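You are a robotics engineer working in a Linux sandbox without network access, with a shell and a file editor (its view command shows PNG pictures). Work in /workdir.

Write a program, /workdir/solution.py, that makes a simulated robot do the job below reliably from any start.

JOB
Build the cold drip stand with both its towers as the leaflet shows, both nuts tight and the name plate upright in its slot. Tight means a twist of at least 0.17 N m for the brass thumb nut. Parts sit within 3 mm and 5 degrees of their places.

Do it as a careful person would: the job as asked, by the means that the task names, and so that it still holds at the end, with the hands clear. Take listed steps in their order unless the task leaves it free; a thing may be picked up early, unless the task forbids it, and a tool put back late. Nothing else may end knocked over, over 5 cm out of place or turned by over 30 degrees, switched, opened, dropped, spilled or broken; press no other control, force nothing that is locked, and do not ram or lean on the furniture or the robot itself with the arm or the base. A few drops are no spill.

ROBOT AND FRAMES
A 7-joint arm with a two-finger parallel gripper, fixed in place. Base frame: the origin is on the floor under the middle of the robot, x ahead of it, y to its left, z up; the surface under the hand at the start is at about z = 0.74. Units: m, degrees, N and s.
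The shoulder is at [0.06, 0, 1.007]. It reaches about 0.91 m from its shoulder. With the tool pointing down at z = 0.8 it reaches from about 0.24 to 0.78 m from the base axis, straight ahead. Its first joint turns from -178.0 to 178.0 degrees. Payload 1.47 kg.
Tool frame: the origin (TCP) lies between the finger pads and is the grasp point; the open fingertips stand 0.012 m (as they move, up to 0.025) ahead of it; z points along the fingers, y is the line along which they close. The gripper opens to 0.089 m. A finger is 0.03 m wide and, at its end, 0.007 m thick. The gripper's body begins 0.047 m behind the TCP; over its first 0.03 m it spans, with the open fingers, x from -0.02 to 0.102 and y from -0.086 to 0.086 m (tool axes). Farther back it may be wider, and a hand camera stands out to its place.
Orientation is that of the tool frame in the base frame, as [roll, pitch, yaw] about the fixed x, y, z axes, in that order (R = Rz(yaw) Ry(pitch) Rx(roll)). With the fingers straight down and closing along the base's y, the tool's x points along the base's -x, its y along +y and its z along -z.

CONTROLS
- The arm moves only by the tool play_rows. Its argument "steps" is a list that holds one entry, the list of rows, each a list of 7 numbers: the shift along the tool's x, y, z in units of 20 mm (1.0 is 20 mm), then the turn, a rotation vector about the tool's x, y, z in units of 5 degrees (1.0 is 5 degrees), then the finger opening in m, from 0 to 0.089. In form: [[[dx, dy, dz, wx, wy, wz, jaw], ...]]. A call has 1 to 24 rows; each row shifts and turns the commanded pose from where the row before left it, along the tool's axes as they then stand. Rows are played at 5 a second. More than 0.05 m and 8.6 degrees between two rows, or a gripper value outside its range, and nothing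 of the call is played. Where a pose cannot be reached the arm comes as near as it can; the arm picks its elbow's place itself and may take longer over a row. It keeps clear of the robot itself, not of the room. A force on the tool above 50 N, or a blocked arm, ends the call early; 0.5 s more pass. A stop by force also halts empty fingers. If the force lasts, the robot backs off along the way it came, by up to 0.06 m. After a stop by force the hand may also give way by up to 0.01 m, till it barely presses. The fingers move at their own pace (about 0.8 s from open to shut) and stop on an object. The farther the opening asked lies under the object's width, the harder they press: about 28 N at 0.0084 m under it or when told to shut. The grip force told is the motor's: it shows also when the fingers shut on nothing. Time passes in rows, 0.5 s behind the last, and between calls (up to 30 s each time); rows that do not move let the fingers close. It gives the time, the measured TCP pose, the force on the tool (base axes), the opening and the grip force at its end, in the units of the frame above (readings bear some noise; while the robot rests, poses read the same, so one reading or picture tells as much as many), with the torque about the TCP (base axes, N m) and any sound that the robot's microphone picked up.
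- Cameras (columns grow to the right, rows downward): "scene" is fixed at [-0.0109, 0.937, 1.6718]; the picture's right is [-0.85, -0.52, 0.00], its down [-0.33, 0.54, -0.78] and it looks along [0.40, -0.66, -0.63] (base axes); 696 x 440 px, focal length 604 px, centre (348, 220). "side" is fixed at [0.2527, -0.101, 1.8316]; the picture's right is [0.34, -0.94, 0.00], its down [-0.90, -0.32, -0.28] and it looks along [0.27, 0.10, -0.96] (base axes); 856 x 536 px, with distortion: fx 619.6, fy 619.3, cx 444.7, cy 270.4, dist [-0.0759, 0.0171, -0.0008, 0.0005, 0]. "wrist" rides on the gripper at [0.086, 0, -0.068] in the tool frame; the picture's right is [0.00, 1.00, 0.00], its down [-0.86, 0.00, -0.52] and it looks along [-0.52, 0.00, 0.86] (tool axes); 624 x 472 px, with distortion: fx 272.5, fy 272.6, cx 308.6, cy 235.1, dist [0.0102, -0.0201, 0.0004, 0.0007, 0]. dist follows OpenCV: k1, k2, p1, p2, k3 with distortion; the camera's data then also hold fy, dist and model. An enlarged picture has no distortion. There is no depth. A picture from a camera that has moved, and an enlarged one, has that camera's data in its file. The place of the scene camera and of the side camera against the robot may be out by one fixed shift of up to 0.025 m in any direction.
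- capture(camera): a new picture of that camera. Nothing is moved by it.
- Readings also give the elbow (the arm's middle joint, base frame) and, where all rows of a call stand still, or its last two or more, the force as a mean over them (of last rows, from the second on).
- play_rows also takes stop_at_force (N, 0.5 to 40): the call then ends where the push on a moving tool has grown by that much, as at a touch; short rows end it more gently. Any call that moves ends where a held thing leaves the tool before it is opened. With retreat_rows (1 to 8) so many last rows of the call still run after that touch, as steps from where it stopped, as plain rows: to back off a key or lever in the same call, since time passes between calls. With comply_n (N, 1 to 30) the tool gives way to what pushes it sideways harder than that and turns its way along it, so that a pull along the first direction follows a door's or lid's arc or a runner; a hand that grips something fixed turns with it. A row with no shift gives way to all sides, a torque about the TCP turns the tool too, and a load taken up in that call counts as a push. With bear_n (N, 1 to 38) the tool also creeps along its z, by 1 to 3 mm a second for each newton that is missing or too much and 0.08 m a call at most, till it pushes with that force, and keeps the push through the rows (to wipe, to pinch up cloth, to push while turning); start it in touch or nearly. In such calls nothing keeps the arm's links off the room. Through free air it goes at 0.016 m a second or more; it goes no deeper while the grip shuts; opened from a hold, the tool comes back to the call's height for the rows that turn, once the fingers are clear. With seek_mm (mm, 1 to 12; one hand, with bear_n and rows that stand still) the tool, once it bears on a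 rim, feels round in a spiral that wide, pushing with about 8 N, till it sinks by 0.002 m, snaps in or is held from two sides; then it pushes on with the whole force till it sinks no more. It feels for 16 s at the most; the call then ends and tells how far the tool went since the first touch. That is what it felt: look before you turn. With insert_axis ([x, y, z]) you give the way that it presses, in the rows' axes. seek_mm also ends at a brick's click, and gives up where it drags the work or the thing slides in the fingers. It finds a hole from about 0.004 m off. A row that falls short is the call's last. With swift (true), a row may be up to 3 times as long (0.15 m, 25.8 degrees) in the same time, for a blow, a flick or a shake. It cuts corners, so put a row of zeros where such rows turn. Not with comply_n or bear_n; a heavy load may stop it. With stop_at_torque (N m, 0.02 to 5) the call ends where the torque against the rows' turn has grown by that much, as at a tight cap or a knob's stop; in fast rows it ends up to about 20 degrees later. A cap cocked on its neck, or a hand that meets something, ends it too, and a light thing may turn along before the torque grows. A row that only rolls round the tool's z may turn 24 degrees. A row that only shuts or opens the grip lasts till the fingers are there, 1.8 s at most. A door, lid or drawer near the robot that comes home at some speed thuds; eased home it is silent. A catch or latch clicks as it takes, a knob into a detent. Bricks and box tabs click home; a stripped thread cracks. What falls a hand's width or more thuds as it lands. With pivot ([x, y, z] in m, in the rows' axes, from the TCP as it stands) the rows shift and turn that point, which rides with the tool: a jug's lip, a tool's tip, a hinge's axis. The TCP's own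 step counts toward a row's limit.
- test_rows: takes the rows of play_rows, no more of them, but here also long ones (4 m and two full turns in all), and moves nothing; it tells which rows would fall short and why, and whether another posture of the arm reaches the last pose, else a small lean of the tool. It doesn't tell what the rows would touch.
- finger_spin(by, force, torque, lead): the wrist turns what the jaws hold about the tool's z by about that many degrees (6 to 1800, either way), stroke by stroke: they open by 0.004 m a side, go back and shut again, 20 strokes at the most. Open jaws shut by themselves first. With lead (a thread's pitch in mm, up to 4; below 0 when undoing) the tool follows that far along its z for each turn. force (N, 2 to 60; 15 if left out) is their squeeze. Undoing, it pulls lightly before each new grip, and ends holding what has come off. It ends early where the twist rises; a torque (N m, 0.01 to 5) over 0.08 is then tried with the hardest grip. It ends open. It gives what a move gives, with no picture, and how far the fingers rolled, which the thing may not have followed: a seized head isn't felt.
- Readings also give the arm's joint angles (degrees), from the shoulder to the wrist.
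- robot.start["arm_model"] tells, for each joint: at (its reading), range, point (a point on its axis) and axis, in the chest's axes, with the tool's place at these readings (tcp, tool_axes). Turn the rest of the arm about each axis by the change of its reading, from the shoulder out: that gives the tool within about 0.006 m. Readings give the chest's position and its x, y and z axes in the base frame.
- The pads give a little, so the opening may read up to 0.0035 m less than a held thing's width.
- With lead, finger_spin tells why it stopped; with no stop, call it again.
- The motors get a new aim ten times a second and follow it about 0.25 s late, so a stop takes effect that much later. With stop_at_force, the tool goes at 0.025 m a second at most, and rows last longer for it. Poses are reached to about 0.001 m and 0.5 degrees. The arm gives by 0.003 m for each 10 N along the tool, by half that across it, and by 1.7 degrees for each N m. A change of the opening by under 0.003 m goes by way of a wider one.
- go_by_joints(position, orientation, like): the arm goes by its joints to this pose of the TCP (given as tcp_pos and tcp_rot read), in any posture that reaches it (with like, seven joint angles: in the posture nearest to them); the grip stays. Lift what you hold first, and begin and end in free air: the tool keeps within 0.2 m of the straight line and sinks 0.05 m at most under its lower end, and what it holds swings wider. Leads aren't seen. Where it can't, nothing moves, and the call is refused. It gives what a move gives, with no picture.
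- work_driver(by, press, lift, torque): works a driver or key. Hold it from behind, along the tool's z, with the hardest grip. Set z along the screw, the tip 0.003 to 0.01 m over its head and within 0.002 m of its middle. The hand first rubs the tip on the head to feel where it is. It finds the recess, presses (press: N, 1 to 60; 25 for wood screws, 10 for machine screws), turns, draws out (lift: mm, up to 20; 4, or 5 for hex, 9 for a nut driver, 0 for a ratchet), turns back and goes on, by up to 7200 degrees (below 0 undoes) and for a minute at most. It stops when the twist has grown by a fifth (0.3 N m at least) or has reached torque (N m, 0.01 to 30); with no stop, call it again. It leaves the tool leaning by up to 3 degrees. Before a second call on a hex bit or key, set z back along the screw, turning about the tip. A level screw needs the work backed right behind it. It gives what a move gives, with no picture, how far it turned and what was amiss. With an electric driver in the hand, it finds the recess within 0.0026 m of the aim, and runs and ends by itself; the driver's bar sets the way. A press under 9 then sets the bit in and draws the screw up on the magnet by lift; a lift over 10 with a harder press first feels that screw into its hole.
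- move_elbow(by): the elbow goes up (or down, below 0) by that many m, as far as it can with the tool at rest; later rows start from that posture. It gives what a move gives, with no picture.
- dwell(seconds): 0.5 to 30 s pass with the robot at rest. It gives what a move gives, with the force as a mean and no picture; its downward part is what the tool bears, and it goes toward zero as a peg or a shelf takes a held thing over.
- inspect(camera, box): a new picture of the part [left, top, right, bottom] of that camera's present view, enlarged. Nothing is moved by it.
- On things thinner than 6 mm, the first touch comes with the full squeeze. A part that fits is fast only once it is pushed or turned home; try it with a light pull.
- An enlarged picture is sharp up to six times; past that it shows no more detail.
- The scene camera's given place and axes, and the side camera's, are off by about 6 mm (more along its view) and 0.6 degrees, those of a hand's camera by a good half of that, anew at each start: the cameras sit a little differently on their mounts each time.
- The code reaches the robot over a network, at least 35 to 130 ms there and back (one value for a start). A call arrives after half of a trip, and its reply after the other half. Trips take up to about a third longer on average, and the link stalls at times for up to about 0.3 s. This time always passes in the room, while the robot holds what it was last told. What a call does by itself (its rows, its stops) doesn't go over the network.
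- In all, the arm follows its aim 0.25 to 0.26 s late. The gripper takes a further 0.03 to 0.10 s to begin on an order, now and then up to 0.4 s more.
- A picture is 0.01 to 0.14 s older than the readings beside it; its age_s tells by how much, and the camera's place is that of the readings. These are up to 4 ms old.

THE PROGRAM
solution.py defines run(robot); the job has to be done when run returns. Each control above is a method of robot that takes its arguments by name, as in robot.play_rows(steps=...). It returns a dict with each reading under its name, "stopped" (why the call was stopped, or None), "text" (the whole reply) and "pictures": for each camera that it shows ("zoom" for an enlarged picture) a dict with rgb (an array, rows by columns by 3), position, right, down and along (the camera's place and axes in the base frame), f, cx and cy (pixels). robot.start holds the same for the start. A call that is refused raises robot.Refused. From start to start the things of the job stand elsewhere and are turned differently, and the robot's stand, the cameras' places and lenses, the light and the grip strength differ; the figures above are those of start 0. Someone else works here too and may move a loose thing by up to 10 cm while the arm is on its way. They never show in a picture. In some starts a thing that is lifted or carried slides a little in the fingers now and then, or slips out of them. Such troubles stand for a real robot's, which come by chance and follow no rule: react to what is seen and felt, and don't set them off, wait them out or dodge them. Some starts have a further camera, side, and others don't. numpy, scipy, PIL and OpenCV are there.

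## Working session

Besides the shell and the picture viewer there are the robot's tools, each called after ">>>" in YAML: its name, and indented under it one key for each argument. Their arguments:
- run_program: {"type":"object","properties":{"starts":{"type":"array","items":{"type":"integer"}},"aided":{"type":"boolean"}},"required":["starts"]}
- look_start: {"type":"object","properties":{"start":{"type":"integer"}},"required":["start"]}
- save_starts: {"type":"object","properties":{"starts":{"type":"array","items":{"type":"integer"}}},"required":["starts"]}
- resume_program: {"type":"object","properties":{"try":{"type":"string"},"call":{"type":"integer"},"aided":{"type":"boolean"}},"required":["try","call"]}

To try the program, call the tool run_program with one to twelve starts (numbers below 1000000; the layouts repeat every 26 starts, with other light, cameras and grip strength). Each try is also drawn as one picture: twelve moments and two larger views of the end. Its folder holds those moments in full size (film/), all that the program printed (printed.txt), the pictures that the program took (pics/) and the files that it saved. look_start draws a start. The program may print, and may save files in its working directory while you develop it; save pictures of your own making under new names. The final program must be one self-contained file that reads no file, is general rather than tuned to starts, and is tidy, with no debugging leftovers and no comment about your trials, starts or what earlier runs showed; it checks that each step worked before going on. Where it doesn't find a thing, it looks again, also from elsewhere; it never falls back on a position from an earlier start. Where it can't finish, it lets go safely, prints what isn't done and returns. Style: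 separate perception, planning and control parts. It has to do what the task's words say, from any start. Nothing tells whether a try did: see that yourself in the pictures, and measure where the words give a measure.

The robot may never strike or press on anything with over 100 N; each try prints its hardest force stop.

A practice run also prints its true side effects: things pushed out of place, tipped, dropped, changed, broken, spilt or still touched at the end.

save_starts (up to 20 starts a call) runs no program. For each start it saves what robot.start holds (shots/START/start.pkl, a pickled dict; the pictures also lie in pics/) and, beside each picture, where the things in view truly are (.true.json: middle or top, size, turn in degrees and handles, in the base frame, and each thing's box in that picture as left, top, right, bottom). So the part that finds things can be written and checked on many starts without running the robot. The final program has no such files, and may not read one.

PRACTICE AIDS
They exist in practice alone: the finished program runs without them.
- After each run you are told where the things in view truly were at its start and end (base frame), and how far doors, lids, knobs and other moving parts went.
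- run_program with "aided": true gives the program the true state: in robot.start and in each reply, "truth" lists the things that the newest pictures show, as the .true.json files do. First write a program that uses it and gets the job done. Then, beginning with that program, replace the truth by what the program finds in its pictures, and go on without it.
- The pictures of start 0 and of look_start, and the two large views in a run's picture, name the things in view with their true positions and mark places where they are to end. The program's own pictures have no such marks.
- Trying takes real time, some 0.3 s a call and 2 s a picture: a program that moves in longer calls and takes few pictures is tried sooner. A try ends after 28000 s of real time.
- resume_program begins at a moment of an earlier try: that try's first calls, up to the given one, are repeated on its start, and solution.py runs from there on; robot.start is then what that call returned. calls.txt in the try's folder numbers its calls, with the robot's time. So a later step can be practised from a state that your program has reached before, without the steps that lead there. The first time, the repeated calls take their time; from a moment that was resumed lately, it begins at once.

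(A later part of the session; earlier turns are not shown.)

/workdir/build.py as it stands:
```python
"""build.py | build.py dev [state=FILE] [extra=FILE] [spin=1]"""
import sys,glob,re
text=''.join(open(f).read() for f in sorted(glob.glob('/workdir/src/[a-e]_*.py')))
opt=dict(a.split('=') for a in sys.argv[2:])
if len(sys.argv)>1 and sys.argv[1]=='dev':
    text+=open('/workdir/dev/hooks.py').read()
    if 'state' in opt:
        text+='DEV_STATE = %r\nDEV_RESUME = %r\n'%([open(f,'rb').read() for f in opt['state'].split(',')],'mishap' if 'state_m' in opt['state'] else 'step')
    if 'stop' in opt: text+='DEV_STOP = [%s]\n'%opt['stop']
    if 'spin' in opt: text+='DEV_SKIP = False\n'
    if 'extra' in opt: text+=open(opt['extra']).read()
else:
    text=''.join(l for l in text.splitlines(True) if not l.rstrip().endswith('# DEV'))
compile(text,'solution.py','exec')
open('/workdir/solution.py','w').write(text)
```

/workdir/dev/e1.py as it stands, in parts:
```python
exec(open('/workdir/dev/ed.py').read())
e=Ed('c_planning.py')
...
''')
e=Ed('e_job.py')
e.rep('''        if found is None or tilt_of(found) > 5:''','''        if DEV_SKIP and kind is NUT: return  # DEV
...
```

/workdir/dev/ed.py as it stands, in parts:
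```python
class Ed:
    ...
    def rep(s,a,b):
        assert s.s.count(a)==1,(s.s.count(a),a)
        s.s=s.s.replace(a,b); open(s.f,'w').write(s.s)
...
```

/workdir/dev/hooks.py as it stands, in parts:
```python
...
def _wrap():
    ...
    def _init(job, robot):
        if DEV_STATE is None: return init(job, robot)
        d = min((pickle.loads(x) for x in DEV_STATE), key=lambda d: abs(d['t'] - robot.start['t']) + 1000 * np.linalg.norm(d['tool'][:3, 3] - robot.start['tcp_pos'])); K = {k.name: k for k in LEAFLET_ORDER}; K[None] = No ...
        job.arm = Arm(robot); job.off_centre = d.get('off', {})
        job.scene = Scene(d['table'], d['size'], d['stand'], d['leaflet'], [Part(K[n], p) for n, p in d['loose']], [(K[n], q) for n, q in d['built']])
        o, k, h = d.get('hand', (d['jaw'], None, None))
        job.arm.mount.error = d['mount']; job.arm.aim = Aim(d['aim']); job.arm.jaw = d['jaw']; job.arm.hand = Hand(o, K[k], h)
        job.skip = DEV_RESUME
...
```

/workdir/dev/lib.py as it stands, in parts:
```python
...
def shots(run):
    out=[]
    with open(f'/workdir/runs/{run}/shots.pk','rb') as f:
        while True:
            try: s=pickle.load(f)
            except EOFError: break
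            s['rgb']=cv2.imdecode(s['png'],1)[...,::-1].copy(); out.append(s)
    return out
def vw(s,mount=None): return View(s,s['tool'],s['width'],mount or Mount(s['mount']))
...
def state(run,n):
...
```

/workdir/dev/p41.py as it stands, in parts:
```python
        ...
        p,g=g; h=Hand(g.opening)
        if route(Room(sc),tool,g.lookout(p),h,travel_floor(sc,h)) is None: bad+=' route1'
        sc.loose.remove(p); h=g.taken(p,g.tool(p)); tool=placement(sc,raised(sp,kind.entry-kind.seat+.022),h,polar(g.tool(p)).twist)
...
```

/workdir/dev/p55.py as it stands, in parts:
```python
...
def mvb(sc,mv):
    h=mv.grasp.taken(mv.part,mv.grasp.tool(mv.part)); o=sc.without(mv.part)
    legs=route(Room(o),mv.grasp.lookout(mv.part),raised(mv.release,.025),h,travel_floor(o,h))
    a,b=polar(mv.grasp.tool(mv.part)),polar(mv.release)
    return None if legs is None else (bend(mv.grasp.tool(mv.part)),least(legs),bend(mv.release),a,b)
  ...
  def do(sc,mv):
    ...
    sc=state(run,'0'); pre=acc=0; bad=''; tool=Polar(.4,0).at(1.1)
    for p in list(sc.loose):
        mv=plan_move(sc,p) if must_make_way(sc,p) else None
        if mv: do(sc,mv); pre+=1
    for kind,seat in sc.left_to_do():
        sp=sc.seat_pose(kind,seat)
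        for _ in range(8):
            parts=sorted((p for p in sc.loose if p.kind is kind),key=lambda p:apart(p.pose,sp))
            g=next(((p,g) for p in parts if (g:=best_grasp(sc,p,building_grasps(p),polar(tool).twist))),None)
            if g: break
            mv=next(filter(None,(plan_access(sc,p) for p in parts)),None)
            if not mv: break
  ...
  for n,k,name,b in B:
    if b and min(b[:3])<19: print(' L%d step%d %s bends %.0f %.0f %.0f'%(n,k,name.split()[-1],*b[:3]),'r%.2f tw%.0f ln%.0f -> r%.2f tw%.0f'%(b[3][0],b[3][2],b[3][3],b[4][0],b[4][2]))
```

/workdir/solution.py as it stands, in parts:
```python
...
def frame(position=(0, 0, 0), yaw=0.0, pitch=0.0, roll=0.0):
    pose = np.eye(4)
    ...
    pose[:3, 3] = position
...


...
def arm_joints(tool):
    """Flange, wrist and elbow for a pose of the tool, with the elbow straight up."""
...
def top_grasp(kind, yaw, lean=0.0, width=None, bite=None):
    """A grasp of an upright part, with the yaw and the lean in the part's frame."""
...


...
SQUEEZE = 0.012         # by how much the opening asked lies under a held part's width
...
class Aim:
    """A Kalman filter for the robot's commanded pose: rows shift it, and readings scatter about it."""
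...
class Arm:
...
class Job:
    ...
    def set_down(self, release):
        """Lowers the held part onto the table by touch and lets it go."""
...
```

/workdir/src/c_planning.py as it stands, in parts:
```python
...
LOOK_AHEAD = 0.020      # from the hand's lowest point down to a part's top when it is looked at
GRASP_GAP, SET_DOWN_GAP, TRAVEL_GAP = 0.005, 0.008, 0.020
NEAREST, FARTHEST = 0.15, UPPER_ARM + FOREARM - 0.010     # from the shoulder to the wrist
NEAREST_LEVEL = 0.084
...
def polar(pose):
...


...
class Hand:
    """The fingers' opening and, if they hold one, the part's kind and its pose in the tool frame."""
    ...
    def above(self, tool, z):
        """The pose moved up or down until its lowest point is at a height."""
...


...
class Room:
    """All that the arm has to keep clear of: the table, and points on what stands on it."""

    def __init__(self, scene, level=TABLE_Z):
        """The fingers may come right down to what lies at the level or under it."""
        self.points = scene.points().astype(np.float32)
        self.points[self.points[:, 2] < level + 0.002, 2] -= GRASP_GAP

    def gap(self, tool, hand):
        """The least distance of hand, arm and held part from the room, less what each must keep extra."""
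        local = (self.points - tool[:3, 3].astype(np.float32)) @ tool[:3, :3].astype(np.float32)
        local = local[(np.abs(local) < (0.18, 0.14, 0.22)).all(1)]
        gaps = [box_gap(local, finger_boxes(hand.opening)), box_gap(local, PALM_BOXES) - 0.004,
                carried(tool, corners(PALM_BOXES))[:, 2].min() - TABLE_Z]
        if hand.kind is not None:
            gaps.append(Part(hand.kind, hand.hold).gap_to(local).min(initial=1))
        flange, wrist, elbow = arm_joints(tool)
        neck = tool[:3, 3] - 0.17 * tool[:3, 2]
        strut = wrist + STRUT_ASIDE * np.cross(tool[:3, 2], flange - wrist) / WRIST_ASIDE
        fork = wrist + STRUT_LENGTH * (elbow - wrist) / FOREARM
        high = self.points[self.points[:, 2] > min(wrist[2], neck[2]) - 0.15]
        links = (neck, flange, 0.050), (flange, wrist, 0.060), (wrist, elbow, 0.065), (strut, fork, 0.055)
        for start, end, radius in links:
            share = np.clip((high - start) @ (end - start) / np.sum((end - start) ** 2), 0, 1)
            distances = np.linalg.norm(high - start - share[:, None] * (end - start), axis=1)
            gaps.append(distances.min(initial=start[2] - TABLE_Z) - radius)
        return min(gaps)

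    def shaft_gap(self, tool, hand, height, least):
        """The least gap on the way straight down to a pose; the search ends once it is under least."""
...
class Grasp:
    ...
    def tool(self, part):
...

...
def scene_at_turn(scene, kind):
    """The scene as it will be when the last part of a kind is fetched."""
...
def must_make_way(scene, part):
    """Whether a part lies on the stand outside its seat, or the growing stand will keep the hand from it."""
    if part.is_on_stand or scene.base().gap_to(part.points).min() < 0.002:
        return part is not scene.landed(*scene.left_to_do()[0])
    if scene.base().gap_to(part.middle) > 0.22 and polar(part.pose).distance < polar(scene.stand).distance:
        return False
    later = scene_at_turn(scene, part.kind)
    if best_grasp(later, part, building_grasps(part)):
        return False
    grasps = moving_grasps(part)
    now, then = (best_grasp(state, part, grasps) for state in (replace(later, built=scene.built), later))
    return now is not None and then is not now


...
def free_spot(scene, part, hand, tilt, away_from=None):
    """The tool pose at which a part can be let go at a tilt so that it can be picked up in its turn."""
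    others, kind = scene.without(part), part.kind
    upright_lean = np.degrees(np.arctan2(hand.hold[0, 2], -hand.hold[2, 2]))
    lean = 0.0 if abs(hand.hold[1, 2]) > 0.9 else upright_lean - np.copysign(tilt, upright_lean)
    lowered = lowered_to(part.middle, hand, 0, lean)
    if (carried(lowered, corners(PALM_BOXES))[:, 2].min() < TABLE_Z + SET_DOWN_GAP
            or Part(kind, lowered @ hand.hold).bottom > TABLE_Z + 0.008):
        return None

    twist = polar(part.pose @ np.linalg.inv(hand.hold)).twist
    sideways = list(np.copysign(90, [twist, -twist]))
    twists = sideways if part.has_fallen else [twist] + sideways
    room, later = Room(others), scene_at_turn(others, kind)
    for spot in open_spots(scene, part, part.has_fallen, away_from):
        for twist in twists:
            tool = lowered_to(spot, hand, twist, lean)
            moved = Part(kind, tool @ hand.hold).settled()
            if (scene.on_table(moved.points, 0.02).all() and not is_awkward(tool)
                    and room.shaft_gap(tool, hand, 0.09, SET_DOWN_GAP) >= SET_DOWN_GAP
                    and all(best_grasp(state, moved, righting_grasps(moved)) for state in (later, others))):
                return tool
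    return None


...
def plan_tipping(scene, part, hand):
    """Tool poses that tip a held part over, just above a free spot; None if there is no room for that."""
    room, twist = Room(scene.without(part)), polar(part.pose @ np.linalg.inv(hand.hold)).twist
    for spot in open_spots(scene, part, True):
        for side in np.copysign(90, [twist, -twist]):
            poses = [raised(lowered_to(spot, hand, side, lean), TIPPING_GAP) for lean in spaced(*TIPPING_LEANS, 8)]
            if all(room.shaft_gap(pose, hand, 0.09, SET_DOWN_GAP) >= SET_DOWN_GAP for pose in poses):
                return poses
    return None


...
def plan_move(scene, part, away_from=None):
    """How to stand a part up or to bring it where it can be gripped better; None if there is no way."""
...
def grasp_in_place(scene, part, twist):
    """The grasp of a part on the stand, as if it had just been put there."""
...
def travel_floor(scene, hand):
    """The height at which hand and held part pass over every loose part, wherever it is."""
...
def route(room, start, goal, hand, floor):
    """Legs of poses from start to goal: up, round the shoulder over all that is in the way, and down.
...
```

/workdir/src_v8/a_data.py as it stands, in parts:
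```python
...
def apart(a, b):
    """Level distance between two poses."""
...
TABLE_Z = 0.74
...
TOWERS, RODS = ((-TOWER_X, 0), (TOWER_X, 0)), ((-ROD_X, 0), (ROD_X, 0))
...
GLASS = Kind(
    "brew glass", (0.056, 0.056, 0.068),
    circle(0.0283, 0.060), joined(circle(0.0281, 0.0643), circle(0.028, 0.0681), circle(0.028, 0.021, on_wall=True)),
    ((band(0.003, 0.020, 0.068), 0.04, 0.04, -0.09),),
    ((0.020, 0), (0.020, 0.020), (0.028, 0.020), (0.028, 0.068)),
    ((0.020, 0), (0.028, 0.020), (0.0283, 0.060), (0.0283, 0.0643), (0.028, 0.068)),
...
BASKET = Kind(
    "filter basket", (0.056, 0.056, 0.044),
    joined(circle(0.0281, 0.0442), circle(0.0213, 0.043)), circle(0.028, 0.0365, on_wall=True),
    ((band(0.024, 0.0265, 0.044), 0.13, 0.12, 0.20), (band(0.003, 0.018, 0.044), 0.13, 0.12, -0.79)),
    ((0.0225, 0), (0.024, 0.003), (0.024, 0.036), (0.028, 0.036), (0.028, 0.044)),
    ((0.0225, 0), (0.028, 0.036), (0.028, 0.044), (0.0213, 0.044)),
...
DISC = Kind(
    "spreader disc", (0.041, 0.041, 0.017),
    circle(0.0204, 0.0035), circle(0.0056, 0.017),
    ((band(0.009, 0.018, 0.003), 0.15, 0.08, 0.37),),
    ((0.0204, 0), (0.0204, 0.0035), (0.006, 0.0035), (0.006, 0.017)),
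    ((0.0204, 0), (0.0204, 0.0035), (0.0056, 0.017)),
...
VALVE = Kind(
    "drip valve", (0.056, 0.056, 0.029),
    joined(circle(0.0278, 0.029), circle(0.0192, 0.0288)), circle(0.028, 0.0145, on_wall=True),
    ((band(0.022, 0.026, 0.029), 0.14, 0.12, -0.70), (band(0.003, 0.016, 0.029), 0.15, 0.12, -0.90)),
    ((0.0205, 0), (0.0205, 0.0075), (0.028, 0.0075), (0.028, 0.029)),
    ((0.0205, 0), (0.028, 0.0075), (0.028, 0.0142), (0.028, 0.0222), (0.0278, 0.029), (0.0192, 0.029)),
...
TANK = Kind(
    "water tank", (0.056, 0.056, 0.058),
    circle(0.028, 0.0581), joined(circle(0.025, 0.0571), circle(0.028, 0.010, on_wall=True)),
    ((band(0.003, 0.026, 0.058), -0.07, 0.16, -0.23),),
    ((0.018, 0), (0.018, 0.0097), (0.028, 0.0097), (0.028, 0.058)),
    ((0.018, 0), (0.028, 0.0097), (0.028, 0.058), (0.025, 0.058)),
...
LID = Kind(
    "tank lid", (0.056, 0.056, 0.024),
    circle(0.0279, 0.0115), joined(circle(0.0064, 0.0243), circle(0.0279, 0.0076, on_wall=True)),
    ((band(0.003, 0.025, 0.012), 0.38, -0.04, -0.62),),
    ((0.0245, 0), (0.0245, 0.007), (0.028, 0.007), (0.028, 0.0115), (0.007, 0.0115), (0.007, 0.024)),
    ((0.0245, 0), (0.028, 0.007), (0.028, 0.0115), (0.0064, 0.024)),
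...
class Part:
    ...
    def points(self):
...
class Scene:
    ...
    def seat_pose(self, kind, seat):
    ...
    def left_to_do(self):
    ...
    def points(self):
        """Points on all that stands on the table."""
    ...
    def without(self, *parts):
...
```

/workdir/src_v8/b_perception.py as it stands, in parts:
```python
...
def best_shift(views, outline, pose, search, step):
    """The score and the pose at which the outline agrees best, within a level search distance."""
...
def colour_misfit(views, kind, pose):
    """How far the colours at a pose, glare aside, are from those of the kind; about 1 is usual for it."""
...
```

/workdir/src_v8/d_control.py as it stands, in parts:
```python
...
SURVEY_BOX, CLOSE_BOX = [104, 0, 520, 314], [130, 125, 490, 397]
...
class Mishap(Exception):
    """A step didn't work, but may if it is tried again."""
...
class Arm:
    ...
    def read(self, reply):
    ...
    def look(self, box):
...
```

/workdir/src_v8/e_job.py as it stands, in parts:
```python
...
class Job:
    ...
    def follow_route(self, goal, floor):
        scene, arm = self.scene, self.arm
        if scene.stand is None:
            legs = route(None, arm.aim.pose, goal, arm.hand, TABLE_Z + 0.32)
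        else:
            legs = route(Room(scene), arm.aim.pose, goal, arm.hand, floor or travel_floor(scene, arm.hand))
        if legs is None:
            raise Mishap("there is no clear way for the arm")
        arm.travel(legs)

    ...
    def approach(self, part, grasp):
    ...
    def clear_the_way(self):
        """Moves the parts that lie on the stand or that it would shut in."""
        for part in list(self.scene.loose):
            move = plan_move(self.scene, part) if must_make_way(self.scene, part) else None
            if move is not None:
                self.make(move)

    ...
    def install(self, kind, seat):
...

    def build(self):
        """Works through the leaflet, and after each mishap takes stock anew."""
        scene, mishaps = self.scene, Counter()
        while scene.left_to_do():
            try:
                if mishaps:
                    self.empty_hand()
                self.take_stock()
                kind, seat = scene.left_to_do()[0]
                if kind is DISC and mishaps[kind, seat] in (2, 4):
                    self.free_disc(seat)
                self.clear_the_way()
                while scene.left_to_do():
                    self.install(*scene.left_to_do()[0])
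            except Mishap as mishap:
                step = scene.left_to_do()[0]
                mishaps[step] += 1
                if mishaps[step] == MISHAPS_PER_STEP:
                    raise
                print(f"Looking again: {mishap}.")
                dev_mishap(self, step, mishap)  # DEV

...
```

```bash
cd /workdir; cp src_v8/c_planning.py src/c_planning.py
cat > dev/p56.py <<'E'
exec(open('/workdir/dev/lib.py').read())
from multiprocessing import Pool
KS=(LID,TANK,VALVE,DISC,BASKET,GLASS)
def job(run):
    out=[]; sc=state(run,'0')
    for i,s in enumerate(shots(run)):
        if s['tag']!='check_seat' or s['tool'][2,3]<.93: continue
        seat=min(TOWERS,key=lambda q:apart(sc.seat_pose(LID,q),s['tool']))
        if apart(sc.seat_pose(LID,seat),s['tool'])>.006: continue
        top=min(KS,key=lambda k:abs(Hand(s['width']).above(s['tool'],Part(k,sc.seat_pose(k,seat)).top+LOOK_AHEAD)[2,3]-s['tool'][2,3])+ .01*(abs(s['width']-k.width-.012)>.004))
        if top not in (LID,TANK,VALVE): continue
        v=vw(s)
        out.append((top.name,[best_shift([v],k.outline,sc.seat_pose(k,seat),.003,.0007)[0] for k in KS],colour_misfit([v],LID,sc.seat_pose(LID,seat))))
    return out
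runs=[r.split('/')[-2] for r in sorted(glob.glob('/workdir/runs/0[124][027]_*/shots.pk')) if r.split('/')[-2][:3] in('017','022','040')]
with Pool(2) as p: R=sum(p.map(job,runs),[])
print([k.name for k in KS])
for k in (LID,TANK,VALVE):
    a=np.array([r[1]+[r[2]] for r in R if r[0]==k.name]); print(k.name,len(a),'min',a.min(0),'max',a.max(0))
E
python3 dev/p56.py
```

```text
multiprocessing.pool.RemoteTraceback: 
"""
Traceback (most recent call last):
  File "/workdir/dev/p56.py", line 5, in job
    out=[]; sc=state(run,'0')
               ~~~~~^^^^^^^^^
  File "<string>", line 30, in state
FileNotFoundError: [Errno 2] No such file or directory: '/workdir/runs/022_start18/state_0.pkl'
"""

The above exception was the direct cause of the following exception:

Traceback (most recent call last):
  File "/workdir/dev/p56.py", line 16, in <module>
    with Pool(2) as p: R=sum(p.map(job,runs),[])
                             ~~~~~^^^^^^^^^^
FileNotFoundError: [Errno 2] No such file or directory: '/workdir/runs/022_start18/state_0.pkl'
```

```bash
cd /workdir; sed -i "s/in('017','022','040')\]/in('017','022','040') and os.path.exists(r.replace('shots.pk','state_0.pkl'))]/" dev/p56.py; python3 dev/p56.py 2>&1 | tail -5
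```

```text
['tank lid', 'water tank', 'drip valve', 'spreader disc', 'filter basket', 'brew glass']
tank lid 34 min [0.8  0.41 0.4  0.19 0.36 0.31 0.32] max [0.91 0.62 0.51 0.33 0.48 0.46 0.97]
water tank 47 min [0.03 0.07 0.64 0.21 0.47 0.45 3.66] max [0.36 0.82 0.92 0.28 0.58 0.58 5.57]
drip valve 46 min [0.08 0.16 0.83 0.16 0.44 0.4  2.71] max [0.22 0.27 0.95 0.23 0.57 0.51 5.66]
```

```bash
cd /workdir; python3 - <<'E'
exec(open('/workdir/dev/ed.py').read())
e=Ed('c_planning.py')
e.rep('''NEAREST, FARTHEST =''','''SWAY = 0.06             # how far the forearm may stray from its model while the tool leans
NEAREST, FARTHEST =''')
e.rep('''    def __init__(self, scene, level=TABLE_Z):
        """The fingers may come right down to what lies at the level or under it."""
        self.points = scene.points().astype(np.float32)
''','''    def __init__(self, scene, level=TABLE_Z, sway=0.0):
        """The fingers may come right down to what lies at the level or under it.

        While the tool leans, the forearm keeps farther from tall things by up to the sway.
        """
        self.points, self.sway = scene.points().astype(np.float32), sway
''')
e.rep('''        links = (neck, flange, 0.050), (flange, wrist, 0.060), (wrist, elbow, 0.065), (strut, fork, 0.055)
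        for start, end, radius in links:
''','''        sway = self.sway * min(1.0, 2 * np.hypot(*tool[:2, 2])) * (high[:, 2] > TABLE_Z + 0.11)
        for start, end, radius, extra in ((neck, flange, 0.050, 0), (flange, wrist, 0.060, sway),
                                          (wrist, elbow, 0.065, sway), (strut, fork, 0.055, sway)):
''')
e.rep("share[:, None] * (end - start), axis=1)\n","share[:, None] * (end - start), axis=1) - extra\n")
e.rep("room, later = Room(others), scene_at_turn(others, kind)","room, later = Room(others, sway=SWAY), scene_at_turn(others, kind)")
e.rep("room, twist = Room(scene.without(part)), polar(part.pose","room, twist = Room(scene.without(part), sway=SWAY), polar(part.pose")
e.rep('''    """Whether a part lies on the stand outside its seat, or the growing stand will keep the hand from it."""''',
'''    """Whether a part lies on the stand outside its seat, or is better moved before the stand has grown.

    That is so if the stand will keep the hand from it, or if the hand has to lean far to get it.
    """''')
e.rep("    return now is not None and then is not now\n","    return now is not None and (then is not now or abs(polar(now.tool(part)).lean) > 22)\n")
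e=Ed('b_perception.py')
e.s=e.s.rstrip('\n')+'''


def gone_from(view, scene, seat):
    """The upper parts of a tower, from the lid down, that a view from above doesn't show in their places."""
    gone = []
    for kind in (LID, TANK, VALVE):
        score = best_shift([view], kind.outline, scene.seat_pose(kind, seat), 0.003, 0.0007)[0]
        print('    review', kind.name, '%.2f' % score)  # DEV
        if score > 0.5:
            break
        gone.append(kind)
    return gone
'''
open(e.f,'w').write(e.s)
e=Ed('e_job.py')
e.rep('''            legs = route(Room(scene), arm.aim.pose, goal, arm.hand, floor or travel_floor(scene, arm.hand))
''','''            legs = route(Room(scene, sway=SWAY), arm.aim.pose, goal, arm.hand, floor or travel_floor(scene, arm.hand))
''')
e.rep('''        """Moves the parts that lie on the stand or that it would shut in."""''','''        """Moves the parts that lie on the stand, that it would shut in, or that are at the end of the arm's reach."""''')
e.rep('''    def build(self):
''','''    def review(self):
        """Looks at both towers once more, and counts what has come off them as still to do."""
        scene, arm = self.scene, self.arm
        for seat in reversed(TOWERS):
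            lid = Part(LID, scene.seat_pose(LID, seat))
            self.approach(lid, grasp_in_place(scene, lid, polar(arm.pose).twist))
            for kind in gone_from(arm.look(CLOSE_BOX), scene, seat):
                scene.built.remove((kind, seat))
                self.off_centre.pop(seat, None)
        if scene.left_to_do():
            raise Mishap("a tower has come apart")

    def build(self):
''')
e.rep('''                    self.install(*scene.left_to_do()[0])
            except Mishap as mishap:
                step = scene.left_to_do()[0]
''','''                    self.install(*scene.left_to_do()[0])
                self.review()
            except Mishap as mishap:
                step = next(iter(scene.left_to_do()), None)
''')
E
sed -i 's/legs=route(Room(o),/legs=route(Room(o,sway=SWAY),/; s/min(b\[:3\])<19:/min(b[:3])<19 and k>0:/' dev/p55.py; sed -i "s/route(Room(sc),/route(Room(sc,sway=SWAY),/g" dev/p41.py
(python3 dev/p41.py new > /tmp/old.txt & python3 dev/p55.py new > /tmp/new.txt; wait); cat /tmp/old.txt /tmp/new.txt; sed -n '/def left_to_do/,/def points/p' src/a_data.py
```

```text
new 0:0+2 1:2+1 2:2+2 3:1+2 4:0+1 5:1+5 6:1+1 7:2+2 8:1+4 9:0+4 10:1+1 11:1+3 12:1+0 13:2+2 14:0+1 15:1+5 16:1+1 17:2+3 18:1+2 19:1+2 20:1+3 21:1+0 22:1+2 23:0+2 24:0+4 25:0+0
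new 0:0+2 1:2+1 2:2+2 3:1+2 4:0+1 5:1+5 6:1+1 7:2+2 8:1+4 9:0+4 10:1+1 11:1+3 12:1+0 13:2+2 14:0+1 15:1+5 16:1+1 17:2+3 18:1+2 19:1+2 20:1+3 21:1+0 22:1+2 23:0+2 24:0+4 25:0+0
79 moves; no route 0
 L5 step2 carafe bends 39 21 18 r0.77 tw0 ln20 -> r0.63 tw0
 L9 step17 tank bends 25 1 0 r0.84 tw-15 ln38 -> r0.67 tw-15
 L15 step9 glass bends 15 0 0 r0.86 tw0 ln44 -> r0.66 tw0
 L17 step17 tank bends 6 0 0 r0.86 tw0 ln50 -> r0.67 tw0
    def left_to_do(self):
        return [(kind, seat) for kind in LEAFLET_ORDER for seat in kind.seats if (kind, seat) not in self.built]

    def missing(self):
        """The kinds, one for each part, that are neither built in nor known to lie about."""
        needed = Counter(kind for kind, _ in self.left_to_do())
        return list((needed - Counter(part.kind for part in self.loose)).elements())

    def known(self):
        return [self.base()] + self.built_parts() + self.loose

    def points(self):
```

```bash
cd /workdir; python3 - <<'E'
exec(open('/workdir/dev/ed.py').read())
e=Ed('e_job.py')
e.rep('''                self.clear_the_way()
                while scene.left_to_do():
                    self.install(''','''                while scene.left_to_do():
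                    self.clear_the_way()
                    self.install(''')
s=open('/workdir/dev/p55.py').read()
old='''    for p in list(sc.loose):
        mv=plan_move(sc,p) if must_make_way(sc,p) else None
        if mv: do(sc,mv); pre+=1
    for kind,seat in sc.left_to_do():
'''
new='''    for kind,seat in sc.left_to_do():
        t0=time.process_time()
        for p in list(sc.loose):
            mv=plan_move(sc,p) if must_make_way(sc,p) else None
            if mv: do(sc,mv); pre+=1
        CPU[n]=CPU.get(n,0)+time.process_time()-t0
'''
assert old in s
s=s.replace(old,new).replace("  B=[]\n","  B=[]; CPU={}\n")+"  print('cpu',np.round(list(CPU.values())))\n"
open('/workdir/dev/p55.py','w').write(s)
E
time python3 dev/p55.py new
```

```text
new 0:0+2 1:2+1 2:2+2 3:1+2 4:0+1 5:1+5 6:1+1 7:2+2 8:1+4 9:1+3 10:1+1 11:1+3 12:1+0 13:2+2 14:0+1 15:2+4 16:1+1 17:3+2 18:1+2 19:1+2 20:1+3 21:1+0 22:1+2 23:0+2 24:0+4 25:0+0
79 moves; no route 0
 L5 step2 carafe bends 39 21 18 r0.77 tw0 ln20 -> r0.63 tw0
 L9 step5 tank bends 20 0 0 r0.84 tw0 ln38 -> r0.67 tw0
 L15 step5 glass bends 15 0 0 r0.86 tw0 ln44 -> r0.66 tw0
 L15 step7 nut bends 39 15 12 r0.77 tw15 ln20 -> r0.58 tw15
 L17 step5 tank bends 6 0 0 r0.86 tw0 ln50 -> r0.67 tw0
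cpu [12. 11. 14. 14. 11. 15. 13. 14. 20. 19. 15. 16. 16. 11. 17. 13. 14. 17.  9. 13. 15. 10. 17.  9. 12. 11.]
real	6m46.340s
user	6m40.220s
sys	0m0.157s
```

```bash
cd /workdir; cat > dev/x14.py <<'E'

SWAY = 0.0
def _x14():
    build, play, straighten = Job.build, Arm.play, Arm.straighten
    left = [12]
    def snap(arm, what):
        if left[0] <= 0: return
        left[0] -= 1
        r = arm.robot.capture(camera='scene')
        print('  >>', what, 'elbow', arm.reply.get('elbow'), 'model', arm_joints(arm.pose)[2], [(t['name'][-5:], t['centre'], t['tilt']) for t in r['truth'] if 'tank' in t['name'] and 'lid' not in t['name']])
    def _play(arm, poses, **o):
        out = play(arm, poses, **o); snap(arm, 'play'); return out
    def _straighten(arm):
        straighten(arm); snap(arm, 'straighten')
    def _build(job):
        arm = job.arm
        part = job.scene.loose.pop()
        grasp = top_grasp(LID, 85.5, 38, LID.width, LID.deep_bite)
        arm.aim = Aim(arm.pose); arm.jaw = LID.width - SQUEEZE; arm.hand = Hand(grasp.width, LID, grasp.hold)
        snap(arm, 'begin')
        job.set_down(frame((.304, .641, .74), -1.55) @ np.linalg.inv(grasp.hold))
        build(job)
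    Job.build, Arm.play, Arm.straighten = _build, _play, _straighten
_x14()
E
python3 build.py dev state=runs/041_start164/state_20.pkl extra=dev/x14.py; rm -rf src_v9; cp -r src src_v9
```

```text
(no output)
```

>>> resume_program:
  try: "041_start164"
  call: 475
  aided: true

```text
start 164: the program ran to its end; ended at 962 s after 21 calls; force stops 0; side effects: drip tank1 on the floor; drip lid1 on the floor; picture: runs/042_start164/film.png
truly, at the start (base frame, m): amber carafe middle [0.12, 0.386, 0.777], turned -95.0 degrees; wooden column middle [0.155, 0.471, 0.788], turned -27.0 degrees; clear brew glass middle [0.121, 0.708, 0.774], turned 31.0 degrees; steel filter basket middle [0.371, 0.568, 0.762], turned -59.0 degrees; white spreader disc middle [0.242, 0.579, 0.748], turned -150.0 degrees; black drip valve middle [0.121, 0.539, 0.754], turned 71.0 degrees; blue water tank middle [0.322, 0.664, 0.769], turned -101.0 degrees; wooden tank lid middle [0.338, 0.783, 0.752], turned 11.0 degrees; amber carafe middle [0.569, 0.405, 0.777], turned 47.0 degrees; wooden column middle [0.751, 0.362, 0.788], turned -164.0 degrees; clear brew glass middle [0.684, 0.193, 0.774], turned -77.0 degrees; steel filter basket middle [0.489, 0.478, 0.762], turned -111.0 degrees; white spreader disc middle [0.746, 0.275, 0.748], turned 80.0 degrees; black drip valve middle [0.539, 0.059, 0.754], turned -25.0 degrees; blue water tank middle [0.62, 0.273, 0.769], turned 53.0 degrees; wooden tank lid middle [0.468, 0.147, 0.752], turned -174.0 degrees
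truly, at the end (base frame, m): amber carafe middle [0.452, 0.349, 0.801], turned -116.0 degrees; wooden column middle [0.345, 0.456, 0.812], turned -68.0 degrees; clear brew glass middle [0.453, 0.35, 0.886], turned -100.0 degrees; steel filter basket middle [0.453, 0.351, 0.906], turned -147.0 degrees; white spreader disc middle [0.399, 0.392, 0.923], turned -165.0 degrees; black drip valve middle [0.401, 0.386, 0.941], turned 71.0 degrees; blue water tank middle [0.453, 0.349, 0.971], turned 150.0 degrees; wooden tank lid middle [0.298, 0.648, 0.752], turned 8.0 degrees; amber carafe middle [0.392, 0.41, 0.801], turned -123.0 degrees; wooden column middle [0.498, 0.303, 0.812], turned -114.0 degrees; clear brew glass middle [0.395, 0.403, 0.895], turned -126.0 degrees; steel filter basket middle [0.398, 0.396, 0.914], turned -147.0 degrees; white spreader disc middle [0.453, 0.352, 0.916], turned 11.0 degrees; black drip valve middle [0.453, 0.35, 0.935], turned 15.0 degrees; blue water tank middle [0.469, 0.02, 0.029], turned -94.0 degrees; wooden tank lid middle [0.261, -0.367, 0.012], turned -62.0 degrees
2, 0.2494, 1.1383] model [0.15 0.25 1.14] [(' tank', [0.453, 0.349, 0.971], 0), (' tank', [0.469, 0.02, 0.029], 0)]
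   _play       t962 n20 [ 290.4  237.  1119.2] err [ 1.4 -0.6 -0.8] F [0.6, -0.6, -0.1] w 43.6/0 J3 -5 J5 -3 J6 90 J7 3  
  >> play elbow [0.0085, -0.0729, 1.2926] model [-0.   -0.06  1.29] [(' tank', [0.453, 0.349, 0.971], 0), (' tank', [0.469, 0.02, 0.029], 0)]
Not done: tank lid
====================================================================================================================================================================================================================================================================================================================================================================================================================================================================================================================================================================================================================================================================================================================================================================================================================================================================================================================================================================================================================================================================================================================================================================================================================================================================================================================================================================================================================================================================================================================================================================================================================================================================================================================================================================================================================================================================================================================================================================================================================================================================================================================================================================================
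```

```bash
cd /workdir; cut -c1-215 runs/042_start164/printed.txt | grep -v "^====" | head -50
```

```text
  >> begin elbow [0.2248, 0.244, 1.0589] model [0.16 0.27 1.08] [(' tank', [0.453, 0.349, 0.971], 0), (' tank', [0.392, 0.411, 0.971], 0)]
   _play       t941 n7 [303.8 633.8 808.1] err [ 0.5 -0.8  0.2] F [0.8, -1.0, -1.6] w 16.2/28 J3 26 J5 -43 J6 -1 J7 12  
  >> play elbow [0.2283, 0.1675, 1.1883] model [0.14 0.2  1.21] [(' tank', [0.453, 0.349, 0.971], 0), (' tank', [0.401, 0.287, 0.801], 110)]
   _play       t942 n5 [297.7 642.8 788.7] err [-5.6  8.2  9.8] F [-0.5, 0.0, 0.4] w 16.2/28 J3 22 J5 -43 J6 -4 J7 13  
  >> play elbow [0.2267, 0.1815, 1.1734] model [0.14 0.22 1.19] [(' tank', [0.453, 0.349, 0.971], 0), (' tank', [0.522, 0.043, 0.034], 49)]
   _play       t943 n1 [297.3 643.3 789.6] err [-0.4  0.5  0.9] F [0.3, 0.2, -0.3] w 31.7/0 J3 23 J5 -44 J6 -4 J7 13  
  >> play elbow [0.228, 0.1806, 1.1767] model [0.14 0.22 1.19] [(' tank', [0.453, 0.349, 0.971], 0), (' tank', [0.453, 0.034, 0.034], 37)]
   _play       t944 n3 [303.5 635.6 802.1] err [  6.1  -7.6 -10.4] F [-0.3, -0.3, -0.9] w 31.7/0 J3 26 J5 -43 J6 -1 J7 12  
  >> play elbow [0.2323, 0.1692, 1.1836] model [0.14 0.21 1.2 ] [(' tank', [0.453, 0.349, 0.971], 0), (' tank', [0.459, 0.028, 0.034], 23)]
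== step 19 tank lid t 944.5 cpu 2
   _play       t948 n14 [ 239.7  466.8 1138.7] err [ 0.8 -0.1 -1.3] F [0.7, 0.0, -0.5] w 31.7/0 J3 65 J5 -12 J6 93 J7 -7  
  >> play elbow [0.1323, 0.0659, 1.2882] model [0.09 0.08 1.29] [(' tank', [0.453, 0.349, 0.971], 0), (' tank', [0.469, 0.02, 0.029], 0)]
    straighten [13.3, 12.9, 65.2, 80.8, -11.6, 93.4, -6.8] [65.7, 6.4, 3.5, 81.0, -0.2, 92.4, -14.7] 950.0
  >> straighten elbow [0.0945, 0.0763, 1.2942] model [0.09 0.08 1.29] [(' tank', [0.453, 0.349, 0.971], 0), (' tank', [0.469, 0.02, 0.029], 0)]
   _play       t953 n14 [297.8 649.2 808.2] err [-0.9 -0.6 -0.4] F [-0.4, 0.0, 0.4] w 31.7/0 J3 3 J5 -2 J6 66 J7 -18  
  >> play elbow [0.1591, 0.2519, 1.13] model [0.15 0.26 1.13] [(' tank', [0.453, 0.349, 0.971], 0), (' tank', [0.469, 0.02, 0.029], 0)]
Traceback (most recent call last):
  File "solution.py", line 2193, in run
    stage()
    ~~~~~^^
  File "solution.py", line 2272, in _build
    build(job)
    ~~~~~^^^^^
  File "solution.py", line 2174, in build
    self.install(*scene.left_to_do()[0])
    ~~~~~~~~~~~~^^^^^^^^^^^^^^^^^^^^^^^^
  File "solution.py", line 2231, in _install
    install(job, kind, seat); DEV_STOP[0] -= 1
    ~~~~~~~^^^^^^^^^^^^^^^^^
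  File "solution.py", line 2134, in install
    self.fetch(kind, self.scene.seat_pose(kind, seat))
    ~~~~~~~~~~^^^^^^^^^^^^^^^^^^^^^^^^^^^^^^^^^^^^^^^^
  File "solution.py", line 1955, in fetch
    return self.pick(part, grasp)
           ~~~~~~~~~^^^^^^^^^^^^^
  File "solution.py", line 1898, in pick
    found_again = any(apart(pose, part.pose) < 0.004 for pose in self.doubted)
                                                                 ^^^^^^^^^^^^
AttributeError: 'Job' object has no attribute 'doubted'
Stopped: 'Job' object has no attribute 'doubted'.
   _play       t954 n1 [297.8 649.2 808.3] err [-0.1 -0.1  0.1] F [-0.4, 0.6, -0.3] w 43.6/0 J3 3 J5 -2 J6 66 J7 -18  
  >> play elbow [0.1572, 0.2542, 1.126] model [0.15 0.26 1.13] [(' tank', [0.453, 0.349, 0.971], 0), (' tank', [0.469, 0.02, 0.029], 0)]
   _play       t957 n12 [298.5 650.6 857.7] err [ 0.6  1.4 -0.5] F [0.6, 0.0, 0.0] w 43.6/0 J3 3 J5 -3 J6 72 J7 -18  
  >> play elbow [0.1522, 0.2494, 1.1383] model [0.15 0.25 1.14] [(' tank', [0.453, 0.349, 0.971], 0), (' tank', [0.469, 0.02, 0.029], 0)]
   _play       t962 n20 [ 290.4  237.  1119.2] err [ 1.4 -0.6 -0.8] F [0.6, -0.6, -0.1] w 43.6/0 J3 -5 J5 -3 J6 90 J7 3  
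  >> play elbow [0.0085, -0.0729, 1.2926] model [-0.   -0.06  1.29] [(' tank', [0.453, 0.349, 0.971], 0), (' tank', [0.469, 0.02, 0.029], 0)]
Not done: tank lid
```

```bash
cd /workdir; sed -i "s/job.off_centre = d.get('off', {})/job.off_centre = d.get('off', {}); job.doubted = []/" dev/hooks.py; sed -i 's/left = \[12\]/left = [0]/' dev/x14.py; cat >> dev/x14.py <<'E'
def dev_mishap(job, step, mishap): raise mishap
E
python3 - <<'E'
exec(open('/workdir/dev/lib.py').read())
sc=state('041_start164','20'); part=sc.loose.pop()
g=top_grasp(LID,85.5,38,LID.width,LID.deep_bite); rel=frame((.304,.641,.74),-1.55)@np.linalg.inv(g.hold); h=Hand(g.opening,LID,g.hold)
print([round(Room(sc,sway=s).shaft_gap(rel,h,.09,-1),3) for s in (0,SWAY)])
r=free_spot(sc,part,h,0); print(np.array(polar(r)), Room(sc).shaft_gap(r,h,.09,-1))
E
python3 build.py dev state=runs/041_start164/state_20.pkl extra=dev/x14.py
```

```text
[np.float64(0.012), np.float64(-0.043)]
[ 0.64 74.15 15.31 38.   -0.  ] 0.03960456245219357
```

>>> resume_program:
  try: "041_start164"
  call: 475
  aided: true

```text
start 164: the program ran to its end; ended at 978 s after 27 calls; force stops 0; side effects: drip tank1 on the floor; drip lid1 on the floor; picture: runs/043_start164/film.png
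truly, at the start (base frame, m): amber carafe middle [0.12, 0.386, 0.777], turned -95.0 degrees; wooden column middle [0.155, 0.471, 0.788], turned -27.0 degrees; clear brew glass middle [0.121, 0.708, 0.774], turned 31.0 degrees; steel filter basket middle [0.371, 0.568, 0.762], turned -59.0 degrees; white spreader disc middle [0.242, 0.579, 0.748], turned -150.0 degrees; black drip valve middle [0.121, 0.539, 0.754], turned 71.0 degrees; blue water tank middle [0.322, 0.664, 0.769], turned -101.0 degrees; wooden tank lid middle [0.338, 0.783, 0.752], turned 11.0 degrees; amber carafe middle [0.569, 0.405, 0.777], turned 47.0 degrees; wooden column middle [0.751, 0.362, 0.788], turned -164.0 degrees; clear brew glass middle [0.684, 0.193, 0.774], turned -77.0 degrees; steel filter basket middle [0.489, 0.478, 0.762], turned -111.0 degrees; white spreader disc middle [0.746, 0.275, 0.748], turned 80.0 degrees; black drip valve middle [0.539, 0.059, 0.754], turned -25.0 degrees; blue water tank middle [0.62, 0.273, 0.769], turned 53.0 degrees; wooden tank lid middle [0.468, 0.147, 0.752], turned -174.0 degrees
truly, at the end (base frame, m): amber carafe middle [0.452, 0.349, 0.801], turned -116.0 degrees; wooden column middle [0.345, 0.456, 0.812], turned -68.0 degrees; clear brew glass middle [0.453, 0.35, 0.886], turned -100.0 degrees; steel filter basket middle [0.454, 0.35, 0.906], turned -146.0 degrees; black drip valve middle [0.404, 0.386, 0.942], turned 73.0 degrees; blue water tank middle [0.454, 0.349, 0.971], turned 150.0 degrees; wooden tank lid middle [0.453, 0.349, 1.005], turned 53.0 degrees; amber carafe middle [0.392, 0.41, 0.801], turned -123.0 degrees; wooden column middle [0.498, 0.303, 0.812], turned -114.0 degrees; clear brew glass middle [0.396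, 0.403, 0.896], turned -126.0 degrees; steel filter basket middle [0.399, 0.396, 0.914], turned -153.0 degrees; black drip valve middle [0.454, 0.35, 0.935], turned 15.0 degrees; blue water tank middle [-0.105, -0.382, 0.029], turned -66.0 degrees; wooden tank lid middle [0.38, -1.719, 0.028], turned -73.0 degrees; wooden bridge middle [0.422, 0.381, 0.866], turned -45.0 degrees; cream name plate middle [0.383, 0.341, 0.78], turned -45.0 degrees
    t971 n1 [ 392.2  410.6 1060.8] err [ 0.2  0.2 -0.6] F [-0.1, -0.2, 0.0] w 43.5/0 J3 12 J5 -2 J6 81 J7 -83  
   _play       t974 n12 [ 392.3  410.2 1110.8] err [ 0.3 -0.2 -0.4] F [0.7, 0.4, -0.2] w 43.5/0 J3 12 J5 -2 J6 90 J7 -83  
   _play       t978 n13 [ 289.3  236.5 1119.4] err [ 0.3 -1.1 -0.6] F [-1.0, 0.3, 0.1] w 43.5/0 J3 11 J5 5 J6 90 J7 -6  
Not done: drip valve, water tank, tank lid
==============================================================================================================================================================================================================================================================================================================================================================================================================================================================================================================================================================================================================================================================================================================================================================================================================================================================================================================================================================================================================================================================================================================================================================================================================================================================================================================================================================================================================================================================================================================================================================================================================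======================================================================================================================================================================================================================================================================================================================================================================================================================================================================================================================================================================
```

```bash
cd /workdir; grep "review\|Looking\|Stopped" runs/043_start164/printed.txt; python3 build.py; awk 'length>120' solution.py | wc -l; python3 -c "import solution; print('ok')"; grep -c -i "dev_\|# DEV" solution.py; diff solution_v8.py solution.py | grep -c '^[<>]'; rm -rf src_v9; cp -r src src_v9; cp solution.py solution_v9.py
```

```text
    review tank lid 0.87
    review tank lid 0.18
    review water tank 0.22
    review drip valve 0.20
Looking again: a tower has come apart.
Stopped: a tower has come apart.
0
ok
0
60
```

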